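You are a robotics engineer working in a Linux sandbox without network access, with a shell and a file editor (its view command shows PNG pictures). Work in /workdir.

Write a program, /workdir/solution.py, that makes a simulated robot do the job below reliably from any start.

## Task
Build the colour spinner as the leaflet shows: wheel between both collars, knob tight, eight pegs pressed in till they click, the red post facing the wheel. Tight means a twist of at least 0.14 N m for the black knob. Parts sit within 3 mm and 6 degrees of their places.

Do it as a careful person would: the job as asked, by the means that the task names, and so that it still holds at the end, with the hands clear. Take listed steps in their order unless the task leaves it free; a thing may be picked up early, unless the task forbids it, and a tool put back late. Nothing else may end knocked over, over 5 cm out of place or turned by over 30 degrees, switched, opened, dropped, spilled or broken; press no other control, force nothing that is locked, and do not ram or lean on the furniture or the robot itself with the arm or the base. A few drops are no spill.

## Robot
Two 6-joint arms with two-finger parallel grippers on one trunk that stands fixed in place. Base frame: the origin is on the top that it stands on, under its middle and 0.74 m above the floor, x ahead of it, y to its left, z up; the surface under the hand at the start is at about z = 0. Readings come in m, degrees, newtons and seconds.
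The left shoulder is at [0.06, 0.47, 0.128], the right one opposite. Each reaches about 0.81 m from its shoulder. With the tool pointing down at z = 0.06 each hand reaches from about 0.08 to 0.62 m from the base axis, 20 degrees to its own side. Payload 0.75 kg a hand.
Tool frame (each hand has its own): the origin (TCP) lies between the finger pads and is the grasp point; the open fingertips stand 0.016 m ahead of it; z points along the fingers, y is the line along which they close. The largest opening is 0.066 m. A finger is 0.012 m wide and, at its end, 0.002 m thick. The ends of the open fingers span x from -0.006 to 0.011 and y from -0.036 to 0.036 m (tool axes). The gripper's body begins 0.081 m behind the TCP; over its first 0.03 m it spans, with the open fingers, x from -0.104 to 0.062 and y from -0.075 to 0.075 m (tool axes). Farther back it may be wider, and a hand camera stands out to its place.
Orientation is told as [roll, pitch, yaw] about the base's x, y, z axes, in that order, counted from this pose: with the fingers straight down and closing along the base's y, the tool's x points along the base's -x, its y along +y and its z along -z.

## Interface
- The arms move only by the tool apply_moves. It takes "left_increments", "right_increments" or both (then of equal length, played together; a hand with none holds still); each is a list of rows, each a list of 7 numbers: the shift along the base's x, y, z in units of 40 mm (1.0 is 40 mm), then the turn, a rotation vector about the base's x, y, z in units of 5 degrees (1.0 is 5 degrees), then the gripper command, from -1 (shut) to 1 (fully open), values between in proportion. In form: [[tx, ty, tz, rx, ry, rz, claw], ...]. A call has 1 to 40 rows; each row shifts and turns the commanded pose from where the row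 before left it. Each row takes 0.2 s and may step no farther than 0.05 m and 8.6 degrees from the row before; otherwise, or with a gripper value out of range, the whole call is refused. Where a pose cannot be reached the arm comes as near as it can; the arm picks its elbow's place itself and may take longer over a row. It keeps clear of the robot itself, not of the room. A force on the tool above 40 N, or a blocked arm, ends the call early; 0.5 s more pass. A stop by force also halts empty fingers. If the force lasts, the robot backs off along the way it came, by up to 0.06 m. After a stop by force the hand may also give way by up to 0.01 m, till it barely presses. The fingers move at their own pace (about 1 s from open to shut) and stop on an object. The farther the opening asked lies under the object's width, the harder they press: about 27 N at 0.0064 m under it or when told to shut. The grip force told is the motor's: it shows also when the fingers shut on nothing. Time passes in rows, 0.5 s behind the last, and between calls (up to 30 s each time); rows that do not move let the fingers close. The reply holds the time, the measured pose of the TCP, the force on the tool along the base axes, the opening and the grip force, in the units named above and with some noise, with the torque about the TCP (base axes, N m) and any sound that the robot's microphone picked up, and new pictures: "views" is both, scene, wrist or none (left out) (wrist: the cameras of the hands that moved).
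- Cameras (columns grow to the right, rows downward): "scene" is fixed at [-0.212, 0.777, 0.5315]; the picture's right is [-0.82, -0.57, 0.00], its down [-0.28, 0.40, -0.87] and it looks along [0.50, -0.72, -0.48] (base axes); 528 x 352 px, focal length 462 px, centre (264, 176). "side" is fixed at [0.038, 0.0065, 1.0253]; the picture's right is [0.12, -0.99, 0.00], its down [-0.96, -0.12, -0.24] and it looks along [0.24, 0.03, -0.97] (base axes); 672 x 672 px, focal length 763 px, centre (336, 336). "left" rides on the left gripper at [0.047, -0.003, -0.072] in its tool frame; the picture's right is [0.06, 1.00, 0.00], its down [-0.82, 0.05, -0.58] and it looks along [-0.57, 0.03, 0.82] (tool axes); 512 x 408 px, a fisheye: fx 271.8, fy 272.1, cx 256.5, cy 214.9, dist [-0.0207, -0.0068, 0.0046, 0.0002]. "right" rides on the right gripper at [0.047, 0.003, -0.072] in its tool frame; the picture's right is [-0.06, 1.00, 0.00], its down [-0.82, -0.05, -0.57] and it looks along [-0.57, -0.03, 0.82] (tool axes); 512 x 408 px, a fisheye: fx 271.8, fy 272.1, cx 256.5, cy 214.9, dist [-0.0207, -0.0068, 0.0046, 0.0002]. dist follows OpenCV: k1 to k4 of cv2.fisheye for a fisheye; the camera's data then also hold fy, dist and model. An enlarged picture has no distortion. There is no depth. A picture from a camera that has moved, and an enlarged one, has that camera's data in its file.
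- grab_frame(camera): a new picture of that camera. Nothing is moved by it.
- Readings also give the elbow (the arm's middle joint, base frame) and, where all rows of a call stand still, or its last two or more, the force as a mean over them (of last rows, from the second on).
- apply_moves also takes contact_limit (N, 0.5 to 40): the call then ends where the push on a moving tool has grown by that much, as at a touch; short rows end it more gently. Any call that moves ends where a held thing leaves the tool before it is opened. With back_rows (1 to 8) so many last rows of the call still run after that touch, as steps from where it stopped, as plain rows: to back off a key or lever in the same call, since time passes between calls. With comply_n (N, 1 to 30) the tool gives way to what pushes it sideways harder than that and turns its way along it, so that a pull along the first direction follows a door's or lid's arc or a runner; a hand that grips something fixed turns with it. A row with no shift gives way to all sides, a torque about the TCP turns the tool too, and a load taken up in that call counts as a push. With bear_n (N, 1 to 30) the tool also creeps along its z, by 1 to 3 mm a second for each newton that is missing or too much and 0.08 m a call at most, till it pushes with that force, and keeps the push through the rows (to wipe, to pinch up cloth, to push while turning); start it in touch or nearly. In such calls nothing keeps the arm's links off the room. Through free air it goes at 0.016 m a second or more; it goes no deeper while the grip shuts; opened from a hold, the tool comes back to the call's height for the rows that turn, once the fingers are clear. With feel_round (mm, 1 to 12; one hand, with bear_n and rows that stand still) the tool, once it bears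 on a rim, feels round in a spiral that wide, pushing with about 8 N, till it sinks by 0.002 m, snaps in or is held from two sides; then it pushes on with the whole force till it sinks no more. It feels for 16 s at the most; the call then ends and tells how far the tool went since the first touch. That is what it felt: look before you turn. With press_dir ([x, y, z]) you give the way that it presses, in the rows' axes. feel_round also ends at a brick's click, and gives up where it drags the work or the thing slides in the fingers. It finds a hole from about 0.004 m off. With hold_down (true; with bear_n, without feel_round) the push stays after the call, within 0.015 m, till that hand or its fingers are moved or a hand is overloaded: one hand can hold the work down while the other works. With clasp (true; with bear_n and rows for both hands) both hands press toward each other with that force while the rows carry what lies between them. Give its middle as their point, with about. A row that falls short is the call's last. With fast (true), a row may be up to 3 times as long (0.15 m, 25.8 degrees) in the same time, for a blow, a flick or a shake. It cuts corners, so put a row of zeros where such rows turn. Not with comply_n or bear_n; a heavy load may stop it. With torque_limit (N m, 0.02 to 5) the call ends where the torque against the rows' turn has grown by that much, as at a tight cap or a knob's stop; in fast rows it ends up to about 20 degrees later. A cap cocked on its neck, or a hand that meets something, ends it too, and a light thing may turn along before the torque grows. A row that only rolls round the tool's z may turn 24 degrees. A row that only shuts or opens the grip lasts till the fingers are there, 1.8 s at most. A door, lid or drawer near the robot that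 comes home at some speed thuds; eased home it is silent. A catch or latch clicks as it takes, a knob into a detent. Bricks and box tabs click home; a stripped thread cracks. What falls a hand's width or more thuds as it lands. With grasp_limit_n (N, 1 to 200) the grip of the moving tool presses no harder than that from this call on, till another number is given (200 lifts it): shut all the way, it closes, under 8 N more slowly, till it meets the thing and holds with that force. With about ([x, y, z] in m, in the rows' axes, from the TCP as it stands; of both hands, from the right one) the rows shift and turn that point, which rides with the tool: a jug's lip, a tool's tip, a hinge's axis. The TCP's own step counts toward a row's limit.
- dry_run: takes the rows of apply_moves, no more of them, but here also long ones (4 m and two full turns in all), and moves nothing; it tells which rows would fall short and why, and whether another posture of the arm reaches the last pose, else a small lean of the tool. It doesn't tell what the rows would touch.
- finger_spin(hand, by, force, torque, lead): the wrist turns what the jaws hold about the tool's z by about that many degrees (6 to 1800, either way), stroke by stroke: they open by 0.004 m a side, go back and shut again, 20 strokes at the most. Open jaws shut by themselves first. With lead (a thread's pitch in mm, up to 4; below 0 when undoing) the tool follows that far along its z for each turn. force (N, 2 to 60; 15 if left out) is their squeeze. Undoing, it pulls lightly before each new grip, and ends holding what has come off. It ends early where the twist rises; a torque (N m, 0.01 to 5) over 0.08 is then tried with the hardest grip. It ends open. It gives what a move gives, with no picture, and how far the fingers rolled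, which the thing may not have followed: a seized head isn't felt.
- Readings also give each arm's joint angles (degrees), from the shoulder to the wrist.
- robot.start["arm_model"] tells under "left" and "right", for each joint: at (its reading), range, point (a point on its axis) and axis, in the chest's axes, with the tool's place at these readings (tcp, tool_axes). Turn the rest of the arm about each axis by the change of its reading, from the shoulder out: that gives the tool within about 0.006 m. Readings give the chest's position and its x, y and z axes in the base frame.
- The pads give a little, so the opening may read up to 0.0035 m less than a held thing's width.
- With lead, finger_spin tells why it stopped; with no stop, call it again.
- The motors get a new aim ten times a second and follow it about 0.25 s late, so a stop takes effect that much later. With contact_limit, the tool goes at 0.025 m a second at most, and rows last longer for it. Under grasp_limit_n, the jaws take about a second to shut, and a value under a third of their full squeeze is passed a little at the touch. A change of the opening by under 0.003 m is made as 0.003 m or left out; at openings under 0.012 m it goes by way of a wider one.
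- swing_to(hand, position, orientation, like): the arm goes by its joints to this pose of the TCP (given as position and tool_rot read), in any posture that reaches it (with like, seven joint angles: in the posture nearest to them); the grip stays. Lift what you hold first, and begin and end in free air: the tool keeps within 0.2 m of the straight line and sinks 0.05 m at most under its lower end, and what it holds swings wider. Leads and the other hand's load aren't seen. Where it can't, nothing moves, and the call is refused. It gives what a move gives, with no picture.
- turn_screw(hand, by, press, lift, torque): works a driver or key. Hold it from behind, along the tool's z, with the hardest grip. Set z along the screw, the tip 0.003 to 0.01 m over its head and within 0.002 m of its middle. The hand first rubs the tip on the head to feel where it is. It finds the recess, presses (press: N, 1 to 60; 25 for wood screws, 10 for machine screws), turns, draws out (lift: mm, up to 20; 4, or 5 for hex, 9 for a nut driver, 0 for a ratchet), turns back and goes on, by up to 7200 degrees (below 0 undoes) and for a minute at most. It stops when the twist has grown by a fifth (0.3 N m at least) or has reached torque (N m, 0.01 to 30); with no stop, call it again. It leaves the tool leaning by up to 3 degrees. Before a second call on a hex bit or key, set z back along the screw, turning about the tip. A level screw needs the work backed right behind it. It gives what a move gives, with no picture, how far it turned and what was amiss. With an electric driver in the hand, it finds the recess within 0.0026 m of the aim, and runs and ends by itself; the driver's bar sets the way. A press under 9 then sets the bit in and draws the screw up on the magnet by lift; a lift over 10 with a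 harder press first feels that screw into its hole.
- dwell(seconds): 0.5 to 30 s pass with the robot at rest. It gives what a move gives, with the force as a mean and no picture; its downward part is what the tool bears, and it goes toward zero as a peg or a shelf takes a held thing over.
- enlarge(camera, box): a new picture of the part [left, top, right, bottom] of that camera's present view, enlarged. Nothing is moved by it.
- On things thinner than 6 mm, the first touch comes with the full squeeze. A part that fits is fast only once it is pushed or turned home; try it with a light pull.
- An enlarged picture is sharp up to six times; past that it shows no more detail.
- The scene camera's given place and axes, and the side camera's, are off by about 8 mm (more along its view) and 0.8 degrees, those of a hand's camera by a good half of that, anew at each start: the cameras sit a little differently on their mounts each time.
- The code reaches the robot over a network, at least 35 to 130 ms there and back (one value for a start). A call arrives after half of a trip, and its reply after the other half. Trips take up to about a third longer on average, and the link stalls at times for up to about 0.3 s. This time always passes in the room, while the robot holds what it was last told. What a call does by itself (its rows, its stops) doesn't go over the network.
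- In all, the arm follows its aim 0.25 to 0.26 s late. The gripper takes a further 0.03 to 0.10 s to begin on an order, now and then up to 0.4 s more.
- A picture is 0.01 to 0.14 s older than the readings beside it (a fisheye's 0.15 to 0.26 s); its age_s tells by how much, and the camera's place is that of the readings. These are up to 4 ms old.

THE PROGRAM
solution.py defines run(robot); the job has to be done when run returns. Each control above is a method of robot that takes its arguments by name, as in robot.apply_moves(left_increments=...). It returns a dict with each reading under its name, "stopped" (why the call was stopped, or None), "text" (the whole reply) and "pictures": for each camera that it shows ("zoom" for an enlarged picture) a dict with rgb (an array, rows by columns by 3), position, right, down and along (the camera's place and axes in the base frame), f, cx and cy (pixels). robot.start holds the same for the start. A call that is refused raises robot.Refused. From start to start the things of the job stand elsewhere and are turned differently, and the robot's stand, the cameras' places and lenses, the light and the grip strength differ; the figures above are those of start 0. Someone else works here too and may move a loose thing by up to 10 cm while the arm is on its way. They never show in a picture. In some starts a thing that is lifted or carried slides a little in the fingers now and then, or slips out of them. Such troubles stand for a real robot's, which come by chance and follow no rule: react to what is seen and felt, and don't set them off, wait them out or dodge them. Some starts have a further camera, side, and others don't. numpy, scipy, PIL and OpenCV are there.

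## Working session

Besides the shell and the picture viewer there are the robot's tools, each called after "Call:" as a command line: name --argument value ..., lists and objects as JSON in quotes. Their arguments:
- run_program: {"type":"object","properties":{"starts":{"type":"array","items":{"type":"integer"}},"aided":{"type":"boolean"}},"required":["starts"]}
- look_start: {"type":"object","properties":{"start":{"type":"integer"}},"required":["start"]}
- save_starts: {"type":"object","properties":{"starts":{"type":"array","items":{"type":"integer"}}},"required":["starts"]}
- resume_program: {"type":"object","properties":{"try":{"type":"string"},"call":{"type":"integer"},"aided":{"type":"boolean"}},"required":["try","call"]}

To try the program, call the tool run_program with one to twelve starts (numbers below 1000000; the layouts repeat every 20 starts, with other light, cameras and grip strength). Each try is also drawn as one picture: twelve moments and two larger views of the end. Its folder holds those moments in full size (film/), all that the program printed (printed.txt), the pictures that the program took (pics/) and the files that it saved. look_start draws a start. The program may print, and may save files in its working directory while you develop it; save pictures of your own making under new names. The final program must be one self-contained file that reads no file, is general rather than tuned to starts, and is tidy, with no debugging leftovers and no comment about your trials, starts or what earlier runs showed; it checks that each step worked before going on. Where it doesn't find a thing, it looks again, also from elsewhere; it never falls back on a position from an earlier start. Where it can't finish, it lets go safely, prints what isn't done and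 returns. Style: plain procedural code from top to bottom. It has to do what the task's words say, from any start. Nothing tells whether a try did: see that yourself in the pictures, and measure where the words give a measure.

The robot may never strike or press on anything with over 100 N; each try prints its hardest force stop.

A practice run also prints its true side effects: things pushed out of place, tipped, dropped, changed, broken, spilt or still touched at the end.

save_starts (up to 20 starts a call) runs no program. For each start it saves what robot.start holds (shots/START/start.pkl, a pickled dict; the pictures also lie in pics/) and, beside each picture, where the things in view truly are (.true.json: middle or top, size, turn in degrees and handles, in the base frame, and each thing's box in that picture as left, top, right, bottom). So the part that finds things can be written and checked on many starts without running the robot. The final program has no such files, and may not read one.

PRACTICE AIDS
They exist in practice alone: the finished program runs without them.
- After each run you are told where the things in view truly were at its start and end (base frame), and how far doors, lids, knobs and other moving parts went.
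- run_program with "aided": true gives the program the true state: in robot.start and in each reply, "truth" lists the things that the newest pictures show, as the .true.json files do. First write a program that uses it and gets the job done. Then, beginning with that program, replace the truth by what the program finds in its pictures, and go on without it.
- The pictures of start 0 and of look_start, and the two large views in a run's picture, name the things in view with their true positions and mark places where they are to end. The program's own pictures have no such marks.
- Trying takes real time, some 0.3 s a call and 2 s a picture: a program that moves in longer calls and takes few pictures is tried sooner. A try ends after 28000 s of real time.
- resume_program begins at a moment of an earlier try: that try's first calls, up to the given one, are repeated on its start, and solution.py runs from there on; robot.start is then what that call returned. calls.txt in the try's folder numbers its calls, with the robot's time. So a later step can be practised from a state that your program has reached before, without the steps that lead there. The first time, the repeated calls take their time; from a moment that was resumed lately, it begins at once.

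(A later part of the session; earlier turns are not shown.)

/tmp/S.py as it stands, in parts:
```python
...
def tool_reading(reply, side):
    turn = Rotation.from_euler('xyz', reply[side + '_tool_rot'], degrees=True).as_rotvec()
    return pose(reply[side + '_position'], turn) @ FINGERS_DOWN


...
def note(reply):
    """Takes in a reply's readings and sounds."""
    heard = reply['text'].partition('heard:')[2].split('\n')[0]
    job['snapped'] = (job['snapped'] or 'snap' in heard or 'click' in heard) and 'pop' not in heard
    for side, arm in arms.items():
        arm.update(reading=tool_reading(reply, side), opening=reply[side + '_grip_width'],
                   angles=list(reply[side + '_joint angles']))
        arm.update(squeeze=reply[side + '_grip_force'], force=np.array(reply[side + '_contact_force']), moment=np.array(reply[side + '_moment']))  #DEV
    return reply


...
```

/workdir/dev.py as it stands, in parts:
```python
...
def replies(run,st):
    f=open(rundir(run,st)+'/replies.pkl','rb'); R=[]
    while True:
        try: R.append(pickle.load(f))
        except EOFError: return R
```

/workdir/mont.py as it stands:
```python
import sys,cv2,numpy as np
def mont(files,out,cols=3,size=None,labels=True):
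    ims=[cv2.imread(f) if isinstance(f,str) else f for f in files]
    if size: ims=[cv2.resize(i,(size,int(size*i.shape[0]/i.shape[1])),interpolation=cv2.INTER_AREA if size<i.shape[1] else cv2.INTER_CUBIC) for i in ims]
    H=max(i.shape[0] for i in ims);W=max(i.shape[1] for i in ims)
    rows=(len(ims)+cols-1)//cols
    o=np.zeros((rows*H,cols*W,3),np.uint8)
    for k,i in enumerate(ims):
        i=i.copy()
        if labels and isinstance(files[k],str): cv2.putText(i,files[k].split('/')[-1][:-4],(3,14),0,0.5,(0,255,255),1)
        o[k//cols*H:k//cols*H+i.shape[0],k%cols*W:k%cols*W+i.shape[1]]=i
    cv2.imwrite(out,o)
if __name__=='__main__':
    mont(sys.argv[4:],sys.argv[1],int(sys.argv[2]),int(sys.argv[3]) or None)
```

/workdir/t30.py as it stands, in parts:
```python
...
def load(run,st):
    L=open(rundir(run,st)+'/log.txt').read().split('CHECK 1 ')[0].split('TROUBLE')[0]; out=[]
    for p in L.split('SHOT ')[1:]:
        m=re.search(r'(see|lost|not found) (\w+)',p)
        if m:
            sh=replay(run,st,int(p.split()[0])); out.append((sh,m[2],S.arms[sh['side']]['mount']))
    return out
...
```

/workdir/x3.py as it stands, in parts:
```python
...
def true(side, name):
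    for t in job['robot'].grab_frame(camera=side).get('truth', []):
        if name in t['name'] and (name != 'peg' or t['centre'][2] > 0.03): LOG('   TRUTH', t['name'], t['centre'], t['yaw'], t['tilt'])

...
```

View /workdir/v/b.png

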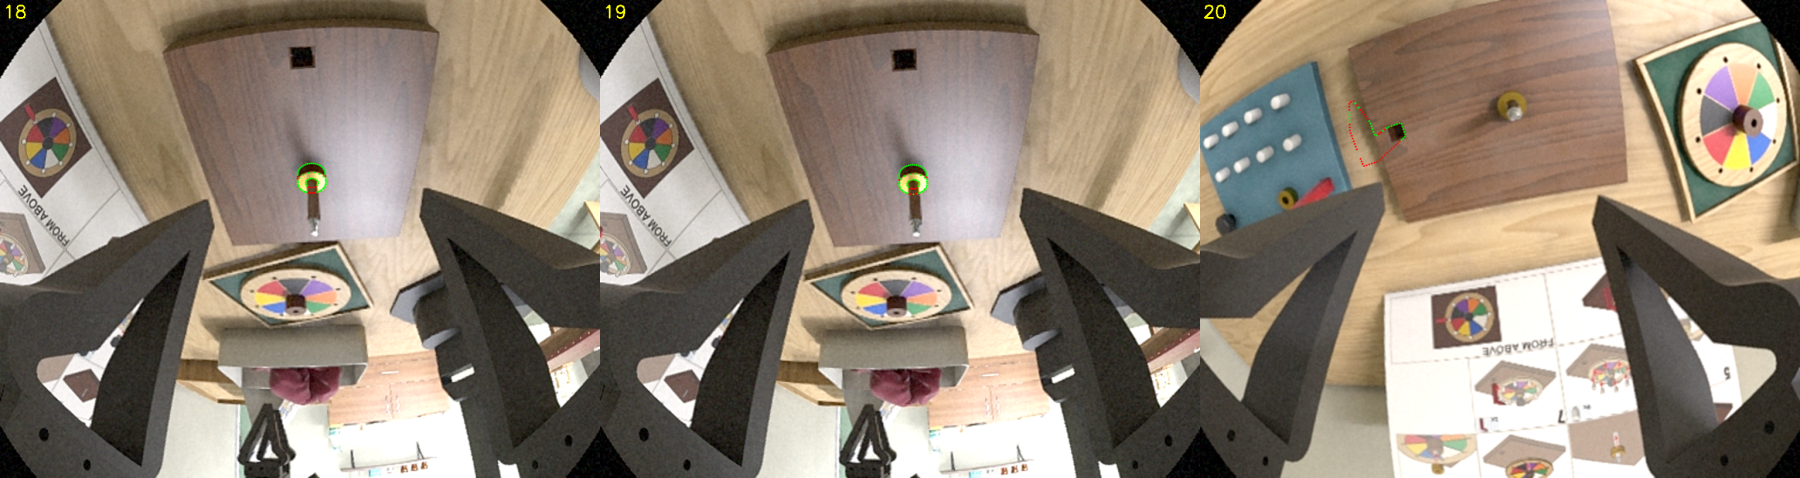

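```bash
cd /workdir; cat > t40.py <<'E'
from dev import *
for run,st in ((23,14),(23,4),(24,18)):
    R=replies(run,st)
    for i,(n,name,k,a,r) in enumerate(R):
        if r.get('stopped') and 'left the tool' in r['stopped']:
            side='left' if 'left hand' in r['stopped'] else 'right'
            print(run,st,n,r['stopped'][:60],[l for l in r['text'].split('\n') if 'heard' in l])
            for q in R[i-2:i+1]: print('   ',q[4]['clock'],q[4][side+'_position'],q[4][side+'_grip_width'])
            before={t['name']:t for q in R[:i] for t in q[4].get('truth',[]) or []}
            seen=set()
            for q in R[i:i+12]:
                for t in q[4].get('truth',[]) or []:
                    b=before.get(t['name'])
                    if b and np.abs(np.subtract(b['centre'],t['centre'])).max()>0.003: print('      ',q[0],q[4]['clock'],t['name'],b['centre'],t['centre'],t['yaw'],t['tilt']); before[t['name']]=t
            break
E
python3 t40.py; python3 - <<'E'
import json,glob
f=sorted(glob.glob('/workdir/shots/0/pics/*true.json')+glob.glob('/workdir/shots/0/*true.json'))
for t in json.load(open(f[-1])): print({k:v for k,v in t.items() if k!='box'}) if isinstance(t,dict) else print(t)
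E
```

```text
23 14 36 stopped in row 4 (left hand): the held thing left the tool;  []
    105.4 [0.2849, 0.3091, 0.0654] 0.0313
    107.8 [0.2854, 0.3087, 0.0663] 0.0313
    109.2 [0.2841, 0.3002, 0.1573] 0.0
       36 109.2 brass collar [0.275, 0.033, 0.03] [0.346, -0.19, 0.02] -123.0 0
       36 109.2 colour wheel [0.285, 0.311, 0.052] [0.285, 0.311, 0.022] -74.0 0
       36 109.2 brass collar [0.346, -0.19, 0.02] [0.275, 0.033, 0.03] -60.0 0
       36 109.2 white peg [0.232, -0.3, 0.02] [0.28, -0.165, 0.02] -90.0 0
       36 109.2 white peg [0.28, -0.165, 0.02] [0.28, -0.21, 0.02] -90.0 0
       36 109.2 white peg [0.28, -0.21, 0.02] [0.28, -0.255, 0.02] -90.0 0
       36 109.2 white peg [0.28, -0.255, 0.02] [0.28, -0.3, 0.02] -90.0 0
       36 109.2 white peg [0.28, -0.3, 0.02] [0.232, -0.165, 0.02] -90.0 0
       36 109.2 white peg [0.232, -0.165, 0.02] [0.232, -0.21, 0.02] -90.0 0
       36 109.2 white peg [0.232, -0.21, 0.02] [0.232, -0.255, 0.02] -90.0 0
       36 109.2 white peg [0.232, -0.255, 0.02] [0.232, -0.3, 0.02] -90.0 0
       37 110.8 brass collar [0.275, 0.033, 0.03] [0.346, -0.19, 0.02] -123.0 0
       37 110.8 brass collar [0.346, -0.19, 0.02] [0.275, 0.033, 0.03] -60.0 0
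       37 110.8 white peg [0.232, -0.3, 0.02] [0.28, -0.165, 0.02] -90.0 0
       37 110.8 white peg [0.28, -0.165, 0.02] [0.28, -0.21, 0.02] -90.0 0
       37 110.8 white peg [0.28, -0.21, 0.02] [0.28, -0.255, 0.02] -90.0 0
       37 110.8 white peg [0.28, -0.255, 0.02] [0.28, -0.3, 0.02] -90.0 0
       37 110.8 white peg [0.28, -0.3, 0.02] [0.232, -0.165, 0.02] -90.0 0
       37 110.8 white peg [0.232, -0.165, 0.02] [0.232, -0.21, 0.02] -90.0 0
       37 110.8 white peg [0.232, -0.21, 0.02] [0.232, -0.255, 0.02] -90.0 0
       37 110.8 white peg [0.232, -0.255, 0.02] [0.232, -0.3, 0.02] -90.0 0
       38 111.6 brass collar [0.275, 0.033, 0.03] [0.346, -0.19, 0.02] -123.0 0
       38 111.6 brass collar [0.346, -0.19, 0.02] [0.275, 0.033, 0.03] -60.0 0
       38 111.6 white peg [0.232, -0.3, 0.02] [0.28, -0.165, 0.02] -90.0 0
       38 111.6 white peg [0.28, -0.165, 0.02] [0.28, -0.21, 0.02] -90.0 0
       38 111.6 white peg [0.28, -0.21, 0.02] [0.28, -0.255, 0.02] -90.0 0
       38 111.6 white peg [0.28, -0.255, 0.02] [0.28, -0.3, 0.02] -90.0 0
       38 111.6 white peg [0.28, -0.3, 0.02] [0.232, -0.165, 0.02] -90.0 0
       38 111.6 white peg [0.232, -0.165, 0.02] [0.232, -0.21, 0.02] -90.0 0
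       38 111.6 white peg [0.232, -0.21, 0.02] [0.232, -0.255, 0.02] -90.0 0
       38 111.6 white peg [0.232, -0.255, 0.02] [0.232, -0.3, 0.02] -90.0 0
       39 112.8 brass collar [0.275, 0.033, 0.03] [0.346, -0.19, 0.02] -123.0 0
       39 112.8 brass collar [0.346, -0.19, 0.02] [0.275, 0.033, 0.03] -60.0 0
       39 112.8 white peg [0.232, -0.3, 0.02] [0.28, -0.165, 0.02] -90.0 0
       39 112.8 white peg [0.28, -0.165, 0.02] [0.28, -0.21, 0.02] -90.0 0
       39 112.8 white peg [0.28, -0.21, 0.02] [0.28, -0.255, 0.02] -90.0 0
       39 112.8 white peg [0.28, -0.255, 0.02] [0.28, -0.3, 0.02] -90.0 0
       39 112.8 white peg [0.28, -0.3, 0.02] [0.232, -0.165, 0.02] -90.0 0
       39 112.8 white peg [0.232, -0.165, 0.02] [0.232, -0.21, 0.02] -90.0 0
       39 112.8 white peg [0.232, -0.21, 0.02] [0.232, -0.255, 0.02] -90.0 0
       39 112.8 white peg [0.232, -0.255, 0.02] [0.232, -0.3, 0.02] -90.0 0
       40 115.3 brass collar [0.275, 0.033, 0.03] [0.346, -0.19, 0.02] -123.0 0
       40 115.3 brass collar [0.346, -0.19, 0.02] [0.275, 0.033, 0.03] -60.0 0
       40 115.3 white peg [0.232, -0.3, 0.02] [0.28, -0.165, 0.02] -90.0 0
       40 115.3 white peg [0.28, -0.165, 0.02] [0.28, -0.21, 0.02] -90.0 0
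       40 115.3 white peg [0.28, -0.21, 0.02] [0.28, -0.255, 0.02] -90.0 0
       40 115.3 white peg [0.28, -0.255, 0.02] [0.28, -0.3, 0.02] -90.0 0
       40 115.3 white peg [0.28, -0.3, 0.02] [0.232, -0.165, 0.02] -90.0 0
       40 115.3 white peg [0.232, -0.165, 0.02] [0.232, -0.21, 0.02] -90.0 0
       40 115.3 white peg [0.232, -0.21, 0.02] [0.232, -0.255, 0.02] -90.0 0
       40 115.3 white peg [0.232, -0.255, 0.02] [0.232, -0.3, 0.02] -90.0 0
       41 118.5 brass collar [0.275, 0.033, 0.03] [0.346, -0.19, 0.02] -123.0 0
       41 118.5 brass collar [0.346, -0.19, 0.02] [0.275, 0.033, 0.03] -60.0 0
       41 118.5 white peg [0.232, -0.3, 0.02] [0.28, -0.165, 0.02] -90.0 0
       41 118.5 white peg [0.28, -0.165, 0.02] [0.28, -0.21, 0.02] -90.0 0
       41 118.5 white peg [0.28, -0.21, 0.02] [0.28, -0.255, 0.02] -90.0 0
       41 118.5 white peg [0.28, -0.255, 0.02] [0.28, -0.3, 0.02] -90.0 0
       41 118.5 white peg [0.28, -0.3, 0.02] [0.232, -0.165, 0.02] -90.0 0
       41 118.5 white peg [0.232, -0.165, 0.02] [0.232, -0.21, 0.02] -90.0 0
       41 118.5 white peg [0.232, -0.21, 0.02] [0.232, -0.255, 0.02] -90.0 0
       41 118.5 white peg [0.232, -0.255, 0.02] [0.232, -0.3, 0.02] -90.0 0
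       42 121.7 brass collar [0.275, 0.033, 0.03] [0.346, -0.19, 0.02] -123.0 0
       42 121.7 brass collar [0.346, -0.19, 0.02] [0.275, 0.033, 0.03] -60.0 0
       42 121.7 white peg [0.232, -0.3, 0.02] [0.28, -0.165, 0.02] -90.0 0
       42 121.7 white peg [0.28, -0.165, 0.02] [0.28, -0.21, 0.02] -90.0 0
       42 121.7 white peg [0.28, -0.21, 0.02] [0.28, -0.255, 0.02] -90.0 0
       42 121.7 white peg [0.28, -0.255, 0.02] [0.28, -0.3, 0.02] -90.0 0
       42 121.7 white peg [0.28, -0.3, 0.02] [0.232, -0.165, 0.02] -90.0 0
       42 121.7 white peg [0.232, -0.165, 0.02] [0.232, -0.21, 0.02] -90.0 0
       42 121.7 white peg [0.232, -0.21, 0.02] [0.232, -0.255, 0.02] -90.0 0
       42 121.7 white peg [0.232, -0.255, 0.02] [0.232, -0.3, 0.02] -90.0 0
       43 125.4 brass collar [0.275, 0.033, 0.03] [0.346, -0.19, 0.02] -123.0 0
       43 125.4 brass collar [0.346, -0.19, 0.02] [0.275, 0.033, 0.03] -60.0 0
       43 125.4 white peg [0.232, -0.3, 0.02] [0.28, -0.165, 0.02] -90.0 0
       43 125.4 white peg [0.28, -0.165, 0.02] [0.28, -0.21, 0.02] -90.0 0
       43 125.4 white peg [0.28, -0.21, 0.02] [0.28, -0.255, 0.02] -90.0 0
       43 125.4 white peg [0.28, -0.255, 0.02] [0.28, -0.3, 0.02] -90.0 0
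       43 125.4 white peg [0.28, -0.3, 0.02] [0.232, -0.165, 0.02] -90.0 0
       43 125.4 white peg [0.232, -0.165, 0.02] [0.232, -0.21, 0.02] -90.0 0
       43 125.4 white peg [0.232, -0.21, 0.02] [0.232, -0.255, 0.02] -90.0 0
       43 125.4 white peg [0.232, -0.255, 0.02] [0.232, -0.3, 0.02] -90.0 0
       44 128.4 brass collar [0.275, 0.033, 0.03] [0.346, -0.19, 0.02] -123.0 0
       44 128.4 brass collar [0.346, -0.19, 0.02] [0.275, 0.033, 0.03] -60.0 0
       44 128.4 white peg [0.232, -0.3, 0.02] [0.28, -0.165, 0.02] -90.0 0
       44 128.4 white peg [0.28, -0.165, 0.02] [0.28, -0.21, 0.02] -90.0 0
       44 128.4 white peg [0.28, -0.21, 0.02] [0.28, -0.255, 0.02] -90.0 0
       44 128.4 white peg [0.28, -0.255, 0.02] [0.28, -0.3, 0.02] -90.0 0
       44 128.4 white peg [0.28, -0.3, 0.02] [0.232, -0.165, 0.02] -90.0 0
       44 128.4 white peg [0.232, -0.165, 0.02] [0.232, -0.21, 0.02] -90.0 0
       44 128.4 white peg [0.232, -0.21, 0.02] [0.232, -0.255, 0.02] -90.0 0
       44 128.4 white peg [0.232, -0.255, 0.02] [0.232, -0.3, 0.02] -90.0 0
       45 130.2 brass collar [0.275, 0.033, 0.03] [0.346, -0.19, 0.02] -123.0 0
       45 130.2 brass collar [0.346, -0.19, 0.02] [0.275, 0.033, 0.03] -60.0 0
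       45 130.2 white peg [0.232, -0.3, 0.02] [0.28, -0.165, 0.02] -90.0 0
       45 130.2 white peg [0.28, -0.165, 0.02] [0.28, -0.21, 0.02] -90.0 0
       45 130.2 white peg [0.28, -0.21, 0.02] [0.28, -0.255, 0.02] -90.0 0
       45 130.2 white peg [0.28, -0.255, 0.02] [0.28, -0.3, 0.02] -90.0 0
       45 130.2 white peg [0.28, -0.3, 0.02] [0.232, -0.165, 0.02] -90.0 0
       45 130.2 white peg [0.232, -0.165, 0.02] [0.232, -0.21, 0.02] -90.0 0
       45 130.2 white peg [0.232, -0.21, 0.02] [0.232, -0.255, 0.02] -90.0 0
       45 130.2 white peg [0.232, -0.255, 0.02] [0.232, -0.3, 0.02] -90.0 0
       46 133.0 brass collar [0.275, 0.033, 0.03] [0.346, -0.19, 0.02] -123.0 0
       46 133.0 colour wheel [0.285, 0.311, 0.022] [0.285, 0.31, 0.052] -73.0 0
       46 133.0 brass collar [0.346, -0.19, 0.02] [0.275, 0.033, 0.03] -60.0 0
       46 133.0 white peg [0.232, -0.3, 0.02] [0.28, -0.165, 0.02] -90.0 0
       46 133.0 white peg [0.28, -0.165, 0.02] [0.28, -0.21, 0.02] -90.0 0
       46 133.0 white peg [0.28, -0.21, 0.02] [0.28, -0.255, 0.02] -90.0 0
       46 133.0 white peg [0.28, -0.255, 0.02] [0.28, -0.3, 0.02] -90.0 0
       46 133.0 white peg [0.28, -0.3, 0.02] [0.232, -0.165, 0.02] -90.0 0
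       46 133.0 white peg [0.232, -0.165, 0.02] [0.232, -0.21, 0.02] -90.0 0
       46 133.0 white peg [0.232, -0.21, 0.02] [0.232, -0.255, 0.02] -90.0 0
       46 133.0 white peg [0.232, -0.255, 0.02] [0.232, -0.3, 0.02] -90.0 0
       47 135.6 brass collar [0.275, 0.033, 0.03] [0.346, -0.19, 0.02] -123.0 0
       47 135.6 brass collar [0.346, -0.19, 0.02] [0.275, 0.033, 0.03] -60.0 0
       47 135.6 white peg [0.232, -0.3, 0.02] [0.28, -0.165, 0.02] -90.0 0
       47 135.6 white peg [0.28, -0.165, 0.02] [0.28, -0.21, 0.02] -90.0 0
       47 135.6 white peg [0.28, -0.21, 0.02] [0.28, -0.255, 0.02] -90.0 0
       47 135.6 white peg [0.28, -0.255, 0.02] [0.28, -0.3, 0.02] -90.0 0
       47 135.6 white peg [0.28, -0.3, 0.02] [0.232, -0.165, 0.02] -90.0 0
       47 135.6 white peg [0.232, -0.165, 0.02] [0.232, -0.21, 0.02] -90.0 0
       47 135.6 white peg [0.232, -0.21, 0.02] [0.232, -0.255, 0.02] -90.0 0
       47 135.6 white peg [0.232, -0.255, 0.02] [0.232, -0.3, 0.02] -90.0 0
23 4 244 stopped in row 6 (right hand): the held thing left the tool; []
    669.4 [0.2849, -0.0751, 0.0352] 0.0314
    671.4 [0.285, -0.076, 0.034] 0.0115
    673.2 [0.2851, -0.0747, 0.0565] 0.0
       244 673.2 brass collar [0.236, 0.133, 0.03] [0.236, 0.133, 0.074] 67.0 0
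       244 673.2 brass collar [0.236, 0.133, 0.074] [0.236, 0.133, 0.03] -157.0 0
       244 673.2 white peg [0.232, -0.2, 0.02] [0.281, -0.065, 0.02] -98.0 0
       244 673.2 white peg [0.281, -0.065, 0.02] [0.263, 0.069, 0.052] -38.0 1
       244 673.2 white peg [0.263, 0.069, 0.052] [0.3, 0.106, 0.052] 69.0 0
       244 673.2 white peg [0.3, 0.106, 0.052] [0.3, 0.159, 0.052] 38.0 1
       244 673.2 white peg [0.3, 0.159, 0.052] [0.232, -0.066, 0.02] -90.0 0
       244 673.2 white peg [0.232, -0.066, 0.02] [0.232, -0.111, 0.02] -90.0 0
       244 673.2 white peg [0.232, -0.111, 0.02] [0.232, -0.156, 0.02] -90.0 0
       244 673.2 white peg [0.232, -0.156, 0.02] [0.232, -0.201, 0.02] -90.0 0
       245 674.4 brass collar [0.236, 0.133, 0.03] [0.236, 0.133, 0.074] 67.0 0
       245 674.4 brass collar [0.236, 0.133, 0.074] [0.236, 0.133, 0.03] -157.0 0
       245 674.4 white peg [0.232, -0.201, 0.02] [0.281, -0.065, 0.02] -98.0 0
       245 674.4 white peg [0.281, -0.065, 0.02] [0.263, 0.069, 0.052] -38.0 1
       245 674.4 white peg [0.263, 0.069, 0.052] [0.3, 0.106, 0.052] 69.0 0
       245 674.4 white peg [0.3, 0.106, 0.052] [0.3, 0.159, 0.052] 38.0 1
       245 674.4 white peg [0.3, 0.159, 0.052] [0.232, -0.066, 0.02] -90.0 0
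       245 674.4 white peg [0.232, -0.066, 0.02] [0.232, -0.111, 0.02] -90.0 0
       245 674.4 white peg [0.232, -0.111, 0.02] [0.232, -0.156, 0.02] -90.0 0
       245 674.4 white peg [0.232, -0.156, 0.02] [0.232, -0.201, 0.02] -90.0 0
       246 676.0 brass collar [0.236, 0.133, 0.03] [0.236, 0.133, 0.074] 67.0 0
       246 676.0 brass collar [0.236, 0.133, 0.074] [0.236, 0.133, 0.03] -157.0 0
       246 676.0 white peg [0.232, -0.201, 0.02] [0.281, -0.065, 0.02] -98.0 0
       246 676.0 white peg [0.281, -0.065, 0.02] [0.263, 0.069, 0.052] -38.0 1
       246 676.0 white peg [0.263, 0.069, 0.052] [0.3, 0.106, 0.052] 69.0 0
       246 676.0 white peg [0.3, 0.106, 0.052] [0.3, 0.159, 0.052] 38.0 1
       246 676.0 white peg [0.3, 0.159, 0.052] [0.232, -0.066, 0.02] -90.0 0
       246 676.0 white peg [0.232, -0.066, 0.02] [0.232, -0.111, 0.02] -90.0 0
       246 676.0 white peg [0.232, -0.111, 0.02] [0.232, -0.156, 0.02] -90.0 0
       246 676.0 white peg [0.232, -0.156, 0.02] [0.232, -0.201, 0.02] -90.0 0
       247 678.6 brass collar [0.236, 0.133, 0.03] [0.236, 0.133, 0.074] 67.0 0
       247 678.6 brass collar [0.236, 0.133, 0.074] [0.236, 0.133, 0.03] -157.0 0
       247 678.6 white peg [0.232, -0.201, 0.02] [0.281, -0.065, 0.02] -98.0 0
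       247 678.6 white peg [0.281, -0.065, 0.02] [0.263, 0.069, 0.052] -38.0 1
       247 678.6 white peg [0.263, 0.069, 0.052] [0.3, 0.106, 0.052] 69.0 0
       247 678.6 white peg [0.3, 0.106, 0.052] [0.3, 0.159, 0.052] 38.0 1
       247 678.6 white peg [0.3, 0.159, 0.052] [0.232, -0.066, 0.02] -90.0 0
       247 678.6 white peg [0.232, -0.066, 0.02] [0.232, -0.111, 0.02] -90.0 0
       247 678.6 white peg [0.232, -0.111, 0.02] [0.232, -0.156, 0.02] -90.0 0
       247 678.6 white peg [0.232, -0.156, 0.02] [0.232, -0.201, 0.02] -90.0 0
       248 679.6 brass collar [0.236, 0.133, 0.03] [0.236, 0.133, 0.074] 67.0 0
       248 679.6 brass collar [0.236, 0.133, 0.074] [0.236, 0.133, 0.03] -157.0 0
       248 679.6 white peg [0.232, -0.201, 0.02] [0.281, -0.065, 0.02] -98.0 0
       248 679.6 white peg [0.281, -0.065, 0.02] [0.263, 0.069, 0.052] -38.0 1
       248 679.6 white peg [0.263, 0.069, 0.052] [0.3, 0.106, 0.052] 69.0 0
       248 679.6 white peg [0.3, 0.106, 0.052] [0.3, 0.159, 0.052] 38.0 1
       248 679.6 white peg [0.3, 0.159, 0.052] [0.232, -0.066, 0.02] -90.0 0
       248 679.6 white peg [0.232, -0.066, 0.02] [0.232, -0.111, 0.02] -90.0 0
       248 679.6 white peg [0.232, -0.111, 0.02] [0.232, -0.156, 0.02] -90.0 0
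       248 679.6 white peg [0.232, -0.156, 0.02] [0.232, -0.201, 0.02] -90.0 0
       249 681.8 brass collar [0.236, 0.133, 0.03] [0.236, 0.133, 0.074] 67.0 0
       249 681.8 brass collar [0.236, 0.133, 0.074] [0.236, 0.133, 0.03] -157.0 0
       249 681.8 white peg [0.232, -0.201, 0.02] [0.281, -0.065, 0.02] -98.0 0
       249 681.8 white peg [0.281, -0.065, 0.02] [0.263, 0.069, 0.052] -38.0 1
       249 681.8 white peg [0.263, 0.069, 0.052] [0.3, 0.106, 0.052] 69.0 0
       249 681.8 white peg [0.3, 0.106, 0.052] [0.3, 0.159, 0.052] 38.0 1
       249 681.8 white peg [0.3, 0.159, 0.052] [0.232, -0.066, 0.02] -90.0 0
       249 681.8 white peg [0.232, -0.066, 0.02] [0.232, -0.111, 0.02] -90.0 0
       249 681.8 white peg [0.232, -0.111, 0.02] [0.232, -0.156, 0.02] -90.0 0
       249 681.8 white peg [0.232, -0.156, 0.02] [0.232, -0.201, 0.02] -90.0 0
       250 686.4 brass collar [0.236, 0.133, 0.03] [0.236, 0.133, 0.074] 67.0 0
       250 686.4 brass collar [0.236, 0.133, 0.074] [0.236, 0.133, 0.03] -157.0 0
       250 686.4 white peg [0.232, -0.201, 0.02] [0.281, -0.065, 0.02] -98.0 0
       250 686.4 white peg [0.281, -0.065, 0.02] [0.263, 0.069, 0.052] -38.0 1
       250 686.4 white peg [0.263, 0.069, 0.052] [0.3, 0.106, 0.052] 69.0 0
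       250 686.4 white peg [0.3, 0.106, 0.052] [0.3, 0.159, 0.052] 38.0 1
       250 686.4 white peg [0.3, 0.159, 0.052] [0.232, -0.066, 0.02] -90.0 0
       250 686.4 white peg [0.232, -0.066, 0.02] [0.232, -0.111, 0.02] -90.0 0
       250 686.4 white peg [0.232, -0.111, 0.02] [0.232, -0.156, 0.02] -90.0 0
       250 686.4 white peg [0.232, -0.156, 0.02] [0.232, -0.201, 0.02] -90.0 0
       251 691.0 brass collar [0.236, 0.133, 0.03] [0.236, 0.133, 0.074] 67.0 0
       251 691.0 brass collar [0.236, 0.133, 0.074] [0.236, 0.133, 0.03] -157.0 0
       251 691.0 white peg [0.232, -0.201, 0.02] [0.281, -0.065, 0.02] -98.0 0
       251 691.0 white peg [0.281, -0.065, 0.02] [0.263, 0.069, 0.052] -38.0 1
       251 691.0 white peg [0.263, 0.069, 0.052] [0.3, 0.106, 0.052] 69.0 0
       251 691.0 white peg [0.3, 0.106, 0.052] [0.3, 0.159, 0.052] 38.0 1
       251 691.0 white peg [0.3, 0.159, 0.052] [0.232, -0.066, 0.02] -90.0 0
       251 691.0 white peg [0.232, -0.066, 0.02] [0.232, -0.111, 0.02] -90.0 0
       251 691.0 white peg [0.232, -0.111, 0.02] [0.232, -0.156, 0.02] -90.0 0
       251 691.0 white peg [0.232, -0.156, 0.02] [0.232, -0.201, 0.02] -90.0 0
       252 693.8 brass collar [0.236, 0.133, 0.03] [0.236, 0.133, 0.074] 67.0 0
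       252 693.8 brass collar [0.236, 0.133, 0.074] [0.236, 0.133, 0.03] -157.0 0
       252 693.8 white peg [0.232, -0.201, 0.02] [0.281, -0.065, 0.02] -98.0 0
       252 693.8 white peg [0.281, -0.065, 0.02] [0.263, 0.069, 0.052] -38.0 1
       252 693.8 white peg [0.263, 0.069, 0.052] [0.3, 0.106, 0.052] 69.0 0
       252 693.8 white peg [0.3, 0.106, 0.052] [0.3, 0.159, 0.052] 38.0 1
       252 693.8 white peg [0.3, 0.159, 0.052] [0.232, -0.066, 0.02] -90.0 0
       252 693.8 white peg [0.232, -0.066, 0.02] [0.232, -0.111, 0.02] -90.0 0
       252 693.8 white peg [0.232, -0.111, 0.02] [0.232, -0.156, 0.02] -90.0 0
       252 693.8 white peg [0.232, -0.156, 0.02] [0.232, -0.201, 0.02] -90.0 0
       253 697.3 brass collar [0.236, 0.133, 0.03] [0.236, 0.133, 0.074] 67.0 0
       253 697.3 brass collar [0.236, 0.133, 0.074] [0.236, 0.133, 0.03] -157.0 0
       253 697.3 white peg [0.232, -0.201, 0.02] [0.281, -0.065, 0.02] -98.0 0
       253 697.3 white peg [0.281, -0.065, 0.02] [0.263, 0.069, 0.052] -38.0 1
       253 697.3 white peg [0.263, 0.069, 0.052] [0.3, 0.106, 0.052] 69.0 0
       253 697.3 white peg [0.3, 0.106, 0.052] [0.3, 0.159, 0.052] 38.0 1
       253 697.3 white peg [0.3, 0.159, 0.052] [0.232, -0.066, 0.02] -90.0 0
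       253 697.3 white peg [0.232, -0.066, 0.02] [0.232, -0.111, 0.02] -90.0 0
       253 697.3 white peg [0.232, -0.111, 0.02] [0.232, -0.156, 0.02] -90.0 0
       253 697.3 white peg [0.232, -0.156, 0.02] [0.232, -0.201, 0.02] -90.0 0
       254 699.3 brass collar [0.236, 0.133, 0.03] [0.236, 0.133, 0.074] 67.0 0
       254 699.3 brass collar [0.236, 0.133, 0.074] [0.236, 0.133, 0.03] -157.0 0
       254 699.3 white peg [0.232, -0.201, 0.02] [0.28, -0.065, 0.02] -97.0 1
       254 699.3 white peg [0.28, -0.065, 0.02] [0.263, 0.069, 0.052] -38.0 1
       254 699.3 white peg [0.263, 0.069, 0.052] [0.3, 0.106, 0.052] 69.0 0
       254 699.3 white peg [0.3, 0.106, 0.052] [0.3, 0.159, 0.052] 38.0 1
       254 699.3 white peg [0.3, 0.159, 0.052] [0.232, -0.066, 0.02] -90.0 0
       254 699.3 white peg [0.232, -0.066, 0.02] [0.232, -0.111, 0.02] -90.0 0
       254 699.3 white peg [0.232, -0.111, 0.02] [0.232, -0.156, 0.02] -90.0 0
       254 699.3 white peg [0.232, -0.156, 0.02] [0.232, -0.201, 0.02] -90.0 0
       255 702.2 brass collar [0.236, 0.133, 0.03] [0.236, 0.133, 0.074] 67.0 0
       255 702.2 brass collar [0.236, 0.133, 0.074] [0.236, 0.133, 0.03] -157.0 0
       255 702.2 white peg [0.232, -0.201, 0.02] [0.281, -0.063, 0.051] -97.0 0
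       255 702.2 white peg [0.281, -0.063, 0.051] [0.263, 0.069, 0.052] -38.0 1
       255 702.2 white peg [0.263, 0.069, 0.052] [0.3, 0.106, 0.052] 69.0 0
       255 702.2 white peg [0.3, 0.106, 0.052] [0.3, 0.159, 0.052] 38.0 1
       255 702.2 white peg [0.3, 0.159, 0.052] [0.232, -0.066, 0.02] -90.0 0
       255 702.2 white peg [0.232, -0.066, 0.02] [0.232, -0.111, 0.02] -90.0 0
       255 702.2 white peg [0.232, -0.111, 0.02] [0.232, -0.156, 0.02] -90.0 0
       255 702.2 white peg [0.232, -0.156, 0.02] [0.232, -0.201, 0.02] -90.0 0
24 18 19 stopped in row 21 (right hand): the held thing left the tool []
    53.2 [0.3274, -0.1487, 0.036] 0.0223
    56.0 [0.3271, -0.1486, 0.067] 0.0223
    61.3 [0.3211, 0.0929, 0.1423] 0.0
       19 61.3 brass collar [0.322, -0.152, 0.051] [0.34, -0.103, 0.02] -90.0 0
       19 61.3 brass collar [0.34, -0.103, 0.02] [0.28, -0.006, 0.011] 72.0 90
       19 61.3 white peg [0.232, -0.2, 0.02] [0.28, -0.065, 0.02] -90.0 0
       19 61.3 white peg [0.28, -0.065, 0.02] [0.28, -0.11, 0.02] -90.0 0
       19 61.3 white peg [0.28, -0.11, 0.02] [0.28, -0.155, 0.02] -90.0 0
       19 61.3 white peg [0.28, -0.155, 0.02] [0.28, -0.2, 0.02] -90.0 0
       19 61.3 white peg [0.28, -0.2, 0.02] [0.232, -0.065, 0.02] -90.0 0
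       19 61.3 white peg [0.232, -0.065, 0.02] [0.232, -0.11, 0.02] -90.0 0
       19 61.3 white peg [0.232, -0.11, 0.02] [0.232, -0.155, 0.02] -90.0 0
       19 61.3 white peg [0.232, -0.155, 0.02] [0.232, -0.2, 0.02] -90.0 0
       20 62.5 brass collar [0.28, -0.006, 0.011] [0.34, -0.103, 0.02] -90.0 0
       20 62.5 brass collar [0.34, -0.103, 0.02] [0.28, -0.006, 0.011] 72.0 90
       20 62.5 white peg [0.232, -0.2, 0.02] [0.28, -0.065, 0.02] -90.0 0
       20 62.5 white peg [0.28, -0.065, 0.02] [0.28, -0.11, 0.02] -90.0 0
       20 62.5 white peg [0.28, -0.11, 0.02] [0.28, -0.155, 0.02] -90.0 0
       20 62.5 white peg [0.28, -0.155, 0.02] [0.28, -0.2, 0.02] -90.0 0
       20 62.5 white peg [0.28, -0.2, 0.02] [0.232, -0.065, 0.02] -90.0 0
       20 62.5 white peg [0.232, -0.065, 0.02] [0.232, -0.11, 0.02] -90.0 0
       20 62.5 white peg [0.232, -0.11, 0.02] [0.232, -0.155, 0.02] -90.0 0
       20 62.5 white peg [0.232, -0.155, 0.02] [0.232, -0.2, 0.02] -90.0 0
       21 64.1 brass collar [0.28, -0.006, 0.011] [0.34, -0.103, 0.02] -90.0 0
       21 64.1 brass collar [0.34, -0.103, 0.02] [0.28, -0.006, 0.011] 72.0 90
       21 64.1 white peg [0.232, -0.2, 0.02] [0.28, -0.065, 0.02] -90.0 0
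       21 64.1 white peg [0.28, -0.065, 0.02] [0.28, -0.11, 0.02] -90.0 0
       21 64.1 white peg [0.28, -0.11, 0.02] [0.28, -0.155, 0.02] -90.0 0
       21 64.1 white peg [0.28, -0.155, 0.02] [0.28, -0.2, 0.02] -90.0 0
       21 64.1 white peg [0.28, -0.2, 0.02] [0.232, -0.065, 0.02] -90.0 0
       21 64.1 white peg [0.232, -0.065, 0.02] [0.232, -0.11, 0.02] -90.0 0
       21 64.1 white peg [0.232, -0.11, 0.02] [0.232, -0.155, 0.02] -90.0 0
       21 64.1 white peg [0.232, -0.155, 0.02] [0.232, -0.2, 0.02] -90.0 0
       22 64.9 brass collar [0.28, -0.006, 0.011] [0.34, -0.103, 0.02] -90.0 0
       22 64.9 brass collar [0.34, -0.103, 0.02] [0.28, -0.006, 0.011] 72.0 90
       22 64.9 white peg [0.232, -0.2, 0.02] [0.28, -0.065, 0.02] -90.0 0
       22 64.9 white peg [0.28, -0.065, 0.02] [0.28, -0.11, 0.02] -90.0 0
       22 64.9 white peg [0.28, -0.11, 0.02] [0.28, -0.155, 0.02] -90.0 0
       22 64.9 white peg [0.28, -0.155, 0.02] [0.28, -0.2, 0.02] -90.0 0
       22 64.9 white peg [0.28, -0.2, 0.02] [0.232, -0.065, 0.02] -90.0 0
       22 64.9 white peg [0.232, -0.065, 0.02] [0.232, -0.11, 0.02] -90.0 0
       22 64.9 white peg [0.232, -0.11, 0.02] [0.232, -0.155, 0.02] -90.0 0
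       22 64.9 white peg [0.232, -0.155, 0.02] [0.232, -0.2, 0.02] -90.0 0
       23 65.8 brass collar [0.28, -0.006, 0.011] [0.34, -0.103, 0.02] -90.0 0
       23 65.8 brass collar [0.34, -0.103, 0.02] [0.28, -0.006, 0.011] 72.0 90
       23 65.8 white peg [0.232, -0.2, 0.02] [0.28, -0.065, 0.02] -90.0 0
       23 65.8 white peg [0.28, -0.065, 0.02] [0.28, -0.11, 0.02] -90.0 0
       23 65.8 white peg [0.28, -0.11, 0.02] [0.28, -0.155, 0.02] -90.0 0
       23 65.8 white peg [0.28, -0.155, 0.02] [0.28, -0.2, 0.02] -90.0 0
       23 65.8 white peg [0.28, -0.2, 0.02] [0.232, -0.065, 0.02] -90.0 0
       23 65.8 white peg [0.232, -0.065, 0.02] [0.232, -0.11, 0.02] -90.0 0
       23 65.8 white peg [0.232, -0.11, 0.02] [0.232, -0.155, 0.02] -90.0 0
       23 65.8 white peg [0.232, -0.155, 0.02] [0.232, -0.2, 0.02] -90.0 0
       24 67.8 brass collar [0.28, -0.006, 0.011] [0.34, -0.103, 0.02] -90.0 0
       24 67.8 brass collar [0.34, -0.103, 0.02] [0.28, -0.006, 0.011] 72.0 90
       24 67.8 white peg [0.232, -0.2, 0.02] [0.28, -0.065, 0.02] -90.0 0
       24 67.8 white peg [0.28, -0.065, 0.02] [0.28, -0.11, 0.02] -90.0 0
       24 67.8 white peg [0.28, -0.11, 0.02] [0.28, -0.155, 0.02] -90.0 0
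       24 67.8 white peg [0.28, -0.155, 0.02] [0.28, -0.2, 0.02] -90.0 0
       24 67.8 white peg [0.28, -0.2, 0.02] [0.232, -0.065, 0.02] -90.0 0
       24 67.8 white peg [0.232, -0.065, 0.02] [0.232, -0.11, 0.02] -90.0 0
       24 67.8 white peg [0.232, -0.11, 0.02] [0.232, -0.155, 0.02] -90.0 0
       24 67.8 white peg [0.232, -0.155, 0.02] [0.232, -0.2, 0.02] -90.0 0
       25 71.1 brass collar [0.28, -0.006, 0.011] [0.34, -0.103, 0.02] -90.0 0
       25 71.1 brass collar [0.34, -0.103, 0.02] [0.28, -0.006, 0.011] 72.0 90
       25 71.1 white peg [0.232, -0.2, 0.02] [0.28, -0.065, 0.02] -90.0 0
       25 71.1 white peg [0.28, -0.065, 0.02] [0.28, -0.11, 0.02] -90.0 0
       25 71.1 white peg [0.28, -0.11, 0.02] [0.28, -0.155, 0.02] -90.0 0
       25 71.1 white peg [0.28, -0.155, 0.02] [0.28, -0.2, 0.02] -90.0 0
       25 71.1 white peg [0.28, -0.2, 0.02] [0.232, -0.065, 0.02] -90.0 0
       25 71.1 white peg [0.232, -0.065, 0.02] [0.232, -0.11, 0.02] -90.0 0
       25 71.1 white peg [0.232, -0.11, 0.02] [0.232, -0.155, 0.02] -90.0 0
       25 71.1 white peg [0.232, -0.155, 0.02] [0.232, -0.2, 0.02] -90.0 0
       26 74.1 brass collar [0.28, -0.006, 0.011] [0.34, -0.103, 0.02] -90.0 0
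       26 74.1 brass collar [0.34, -0.103, 0.02] [0.28, -0.006, 0.011] 72.0 90
       26 74.1 white peg [0.232, -0.2, 0.02] [0.28, -0.065, 0.02] -90.0 0
       26 74.1 white peg [0.28, -0.065, 0.02] [0.28, -0.11, 0.02] -90.0 0
       26 74.1 white peg [0.28, -0.11, 0.02] [0.28, -0.155, 0.02] -90.0 0
       26 74.1 white peg [0.28, -0.155, 0.02] [0.28, -0.2, 0.02] -90.0 0
       26 74.1 white peg [0.28, -0.2, 0.02] [0.232, -0.065, 0.02] -90.0 0
       26 74.1 white peg [0.232, -0.065, 0.02] [0.232, -0.11, 0.02] -90.0 0
       26 74.1 white peg [0.232, -0.11, 0.02] [0.232, -0.155, 0.02] -90.0 0
       26 74.1 white peg [0.232, -0.155, 0.02] [0.232, -0.2, 0.02] -90.0 0
       27 76.8 brass collar [0.28, -0.006, 0.011] [0.34, -0.103, 0.02] -90.0 0
       27 76.8 brass collar [0.34, -0.103, 0.02] [0.28, -0.006, 0.011] 72.0 90
       27 76.8 white peg [0.232, -0.2, 0.02] [0.28, -0.065, 0.02] -90.0 0
       27 76.8 white peg [0.28, -0.065, 0.02] [0.28, -0.11, 0.02] -90.0 0
       27 76.8 white peg [0.28, -0.11, 0.02] [0.28, -0.155, 0.02] -90.0 0
       27 76.8 white peg [0.28, -0.155, 0.02] [0.28, -0.2, 0.02] -90.0 0
       27 76.8 white peg [0.28, -0.2, 0.02] [0.232, -0.065, 0.02] -90.0 0
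       27 76.8 white peg [0.232, -0.065, 0.02] [0.232, -0.11, 0.02] -90.0 0
       27 76.8 white peg [0.232, -0.11, 0.02] [0.232, -0.155, 0.02] -90.0 0
       27 76.8 white peg [0.232, -0.155, 0.02] [0.232, -0.2, 0.02] -90.0 0
       28 79.4 brass collar [0.28, -0.006, 0.011] [0.34, -0.103, 0.02] -90.0 0
       28 79.4 brass collar [0.34, -0.103, 0.02] [0.28, -0.006, 0.011] 72.0 90
       28 79.4 white peg [0.232, -0.2, 0.02] [0.28, -0.065, 0.02] -90.0 0
       28 79.4 white peg [0.28, -0.065, 0.02] [0.28, -0.11, 0.02] -90.0 0
       28 79.4 white peg [0.28, -0.11, 0.02] [0.28, -0.155, 0.02] -90.0 0
       28 79.4 white peg [0.28, -0.155, 0.02] [0.28, -0.2, 0.02] -90.0 0
       28 79.4 white peg [0.28, -0.2, 0.02] [0.232, -0.065, 0.02] -90.0 0
       28 79.4 white peg [0.232, -0.065, 0.02] [0.232, -0.11, 0.02] -90.0 0
       28 79.4 white peg [0.232, -0.11, 0.02] [0.232, -0.155, 0.02] -90.0 0
       28 79.4 white peg [0.232, -0.155, 0.02] [0.232, -0.2, 0.02] -90.0 0
       29 88.7 brass collar [0.28, -0.006, 0.011] [0.34, -0.103, 0.02] -90.0 0
       29 88.7 brass collar [0.34, -0.103, 0.02] [0.28, -0.006, 0.011] 72.0 90
       29 88.7 white peg [0.232, -0.2, 0.02] [0.28, -0.065, 0.02] -90.0 0
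       29 88.7 white peg [0.28, -0.065, 0.02] [0.28, -0.11, 0.02] -90.0 0
       29 88.7 white peg [0.28, -0.11, 0.02] [0.28, -0.155, 0.02] -90.0 0
       29 88.7 white peg [0.28, -0.155, 0.02] [0.28, -0.2, 0.02] -90.0 0
       29 88.7 white peg [0.28, -0.2, 0.02] [0.232, -0.065, 0.02] -90.0 0
       29 88.7 white peg [0.232, -0.065, 0.02] [0.232, -0.11, 0.02] -90.0 0
       29 88.7 white peg [0.232, -0.11, 0.02] [0.232, -0.155, 0.02] -90.0 0
       29 88.7 white peg [0.232, -0.155, 0.02] [0.232, -0.2, 0.02] -90.0 0
       30 90.9 brass collar [0.28, -0.006, 0.011] [0.34, -0.103, 0.02] -90.0 0
       30 90.9 brass collar [0.34, -0.103, 0.02] [0.28, -0.006, 0.011] 72.0 90
       30 90.9 white peg [0.232, -0.2, 0.02] [0.28, -0.065, 0.02] -90.0 0
       30 90.9 white peg [0.28, -0.065, 0.02] [0.28, -0.11, 0.02] -90.0 0
       30 90.9 white peg [0.28, -0.11, 0.02] [0.28, -0.155, 0.02] -90.0 0
       30 90.9 white peg [0.28, -0.155, 0.02] [0.28, -0.2, 0.02] -90.0 0
       30 90.9 white peg [0.28, -0.2, 0.02] [0.232, -0.065, 0.02] -90.0 0
       30 90.9 white peg [0.232, -0.065, 0.02] [0.232, -0.11, 0.02] -90.0 0
       30 90.9 white peg [0.232, -0.11, 0.02] [0.232, -0.155, 0.02] -90.0 0
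       30 90.9 white peg [0.232, -0.155, 0.02] [0.232, -0.2, 0.02] -90.0 0
time_s
things
```

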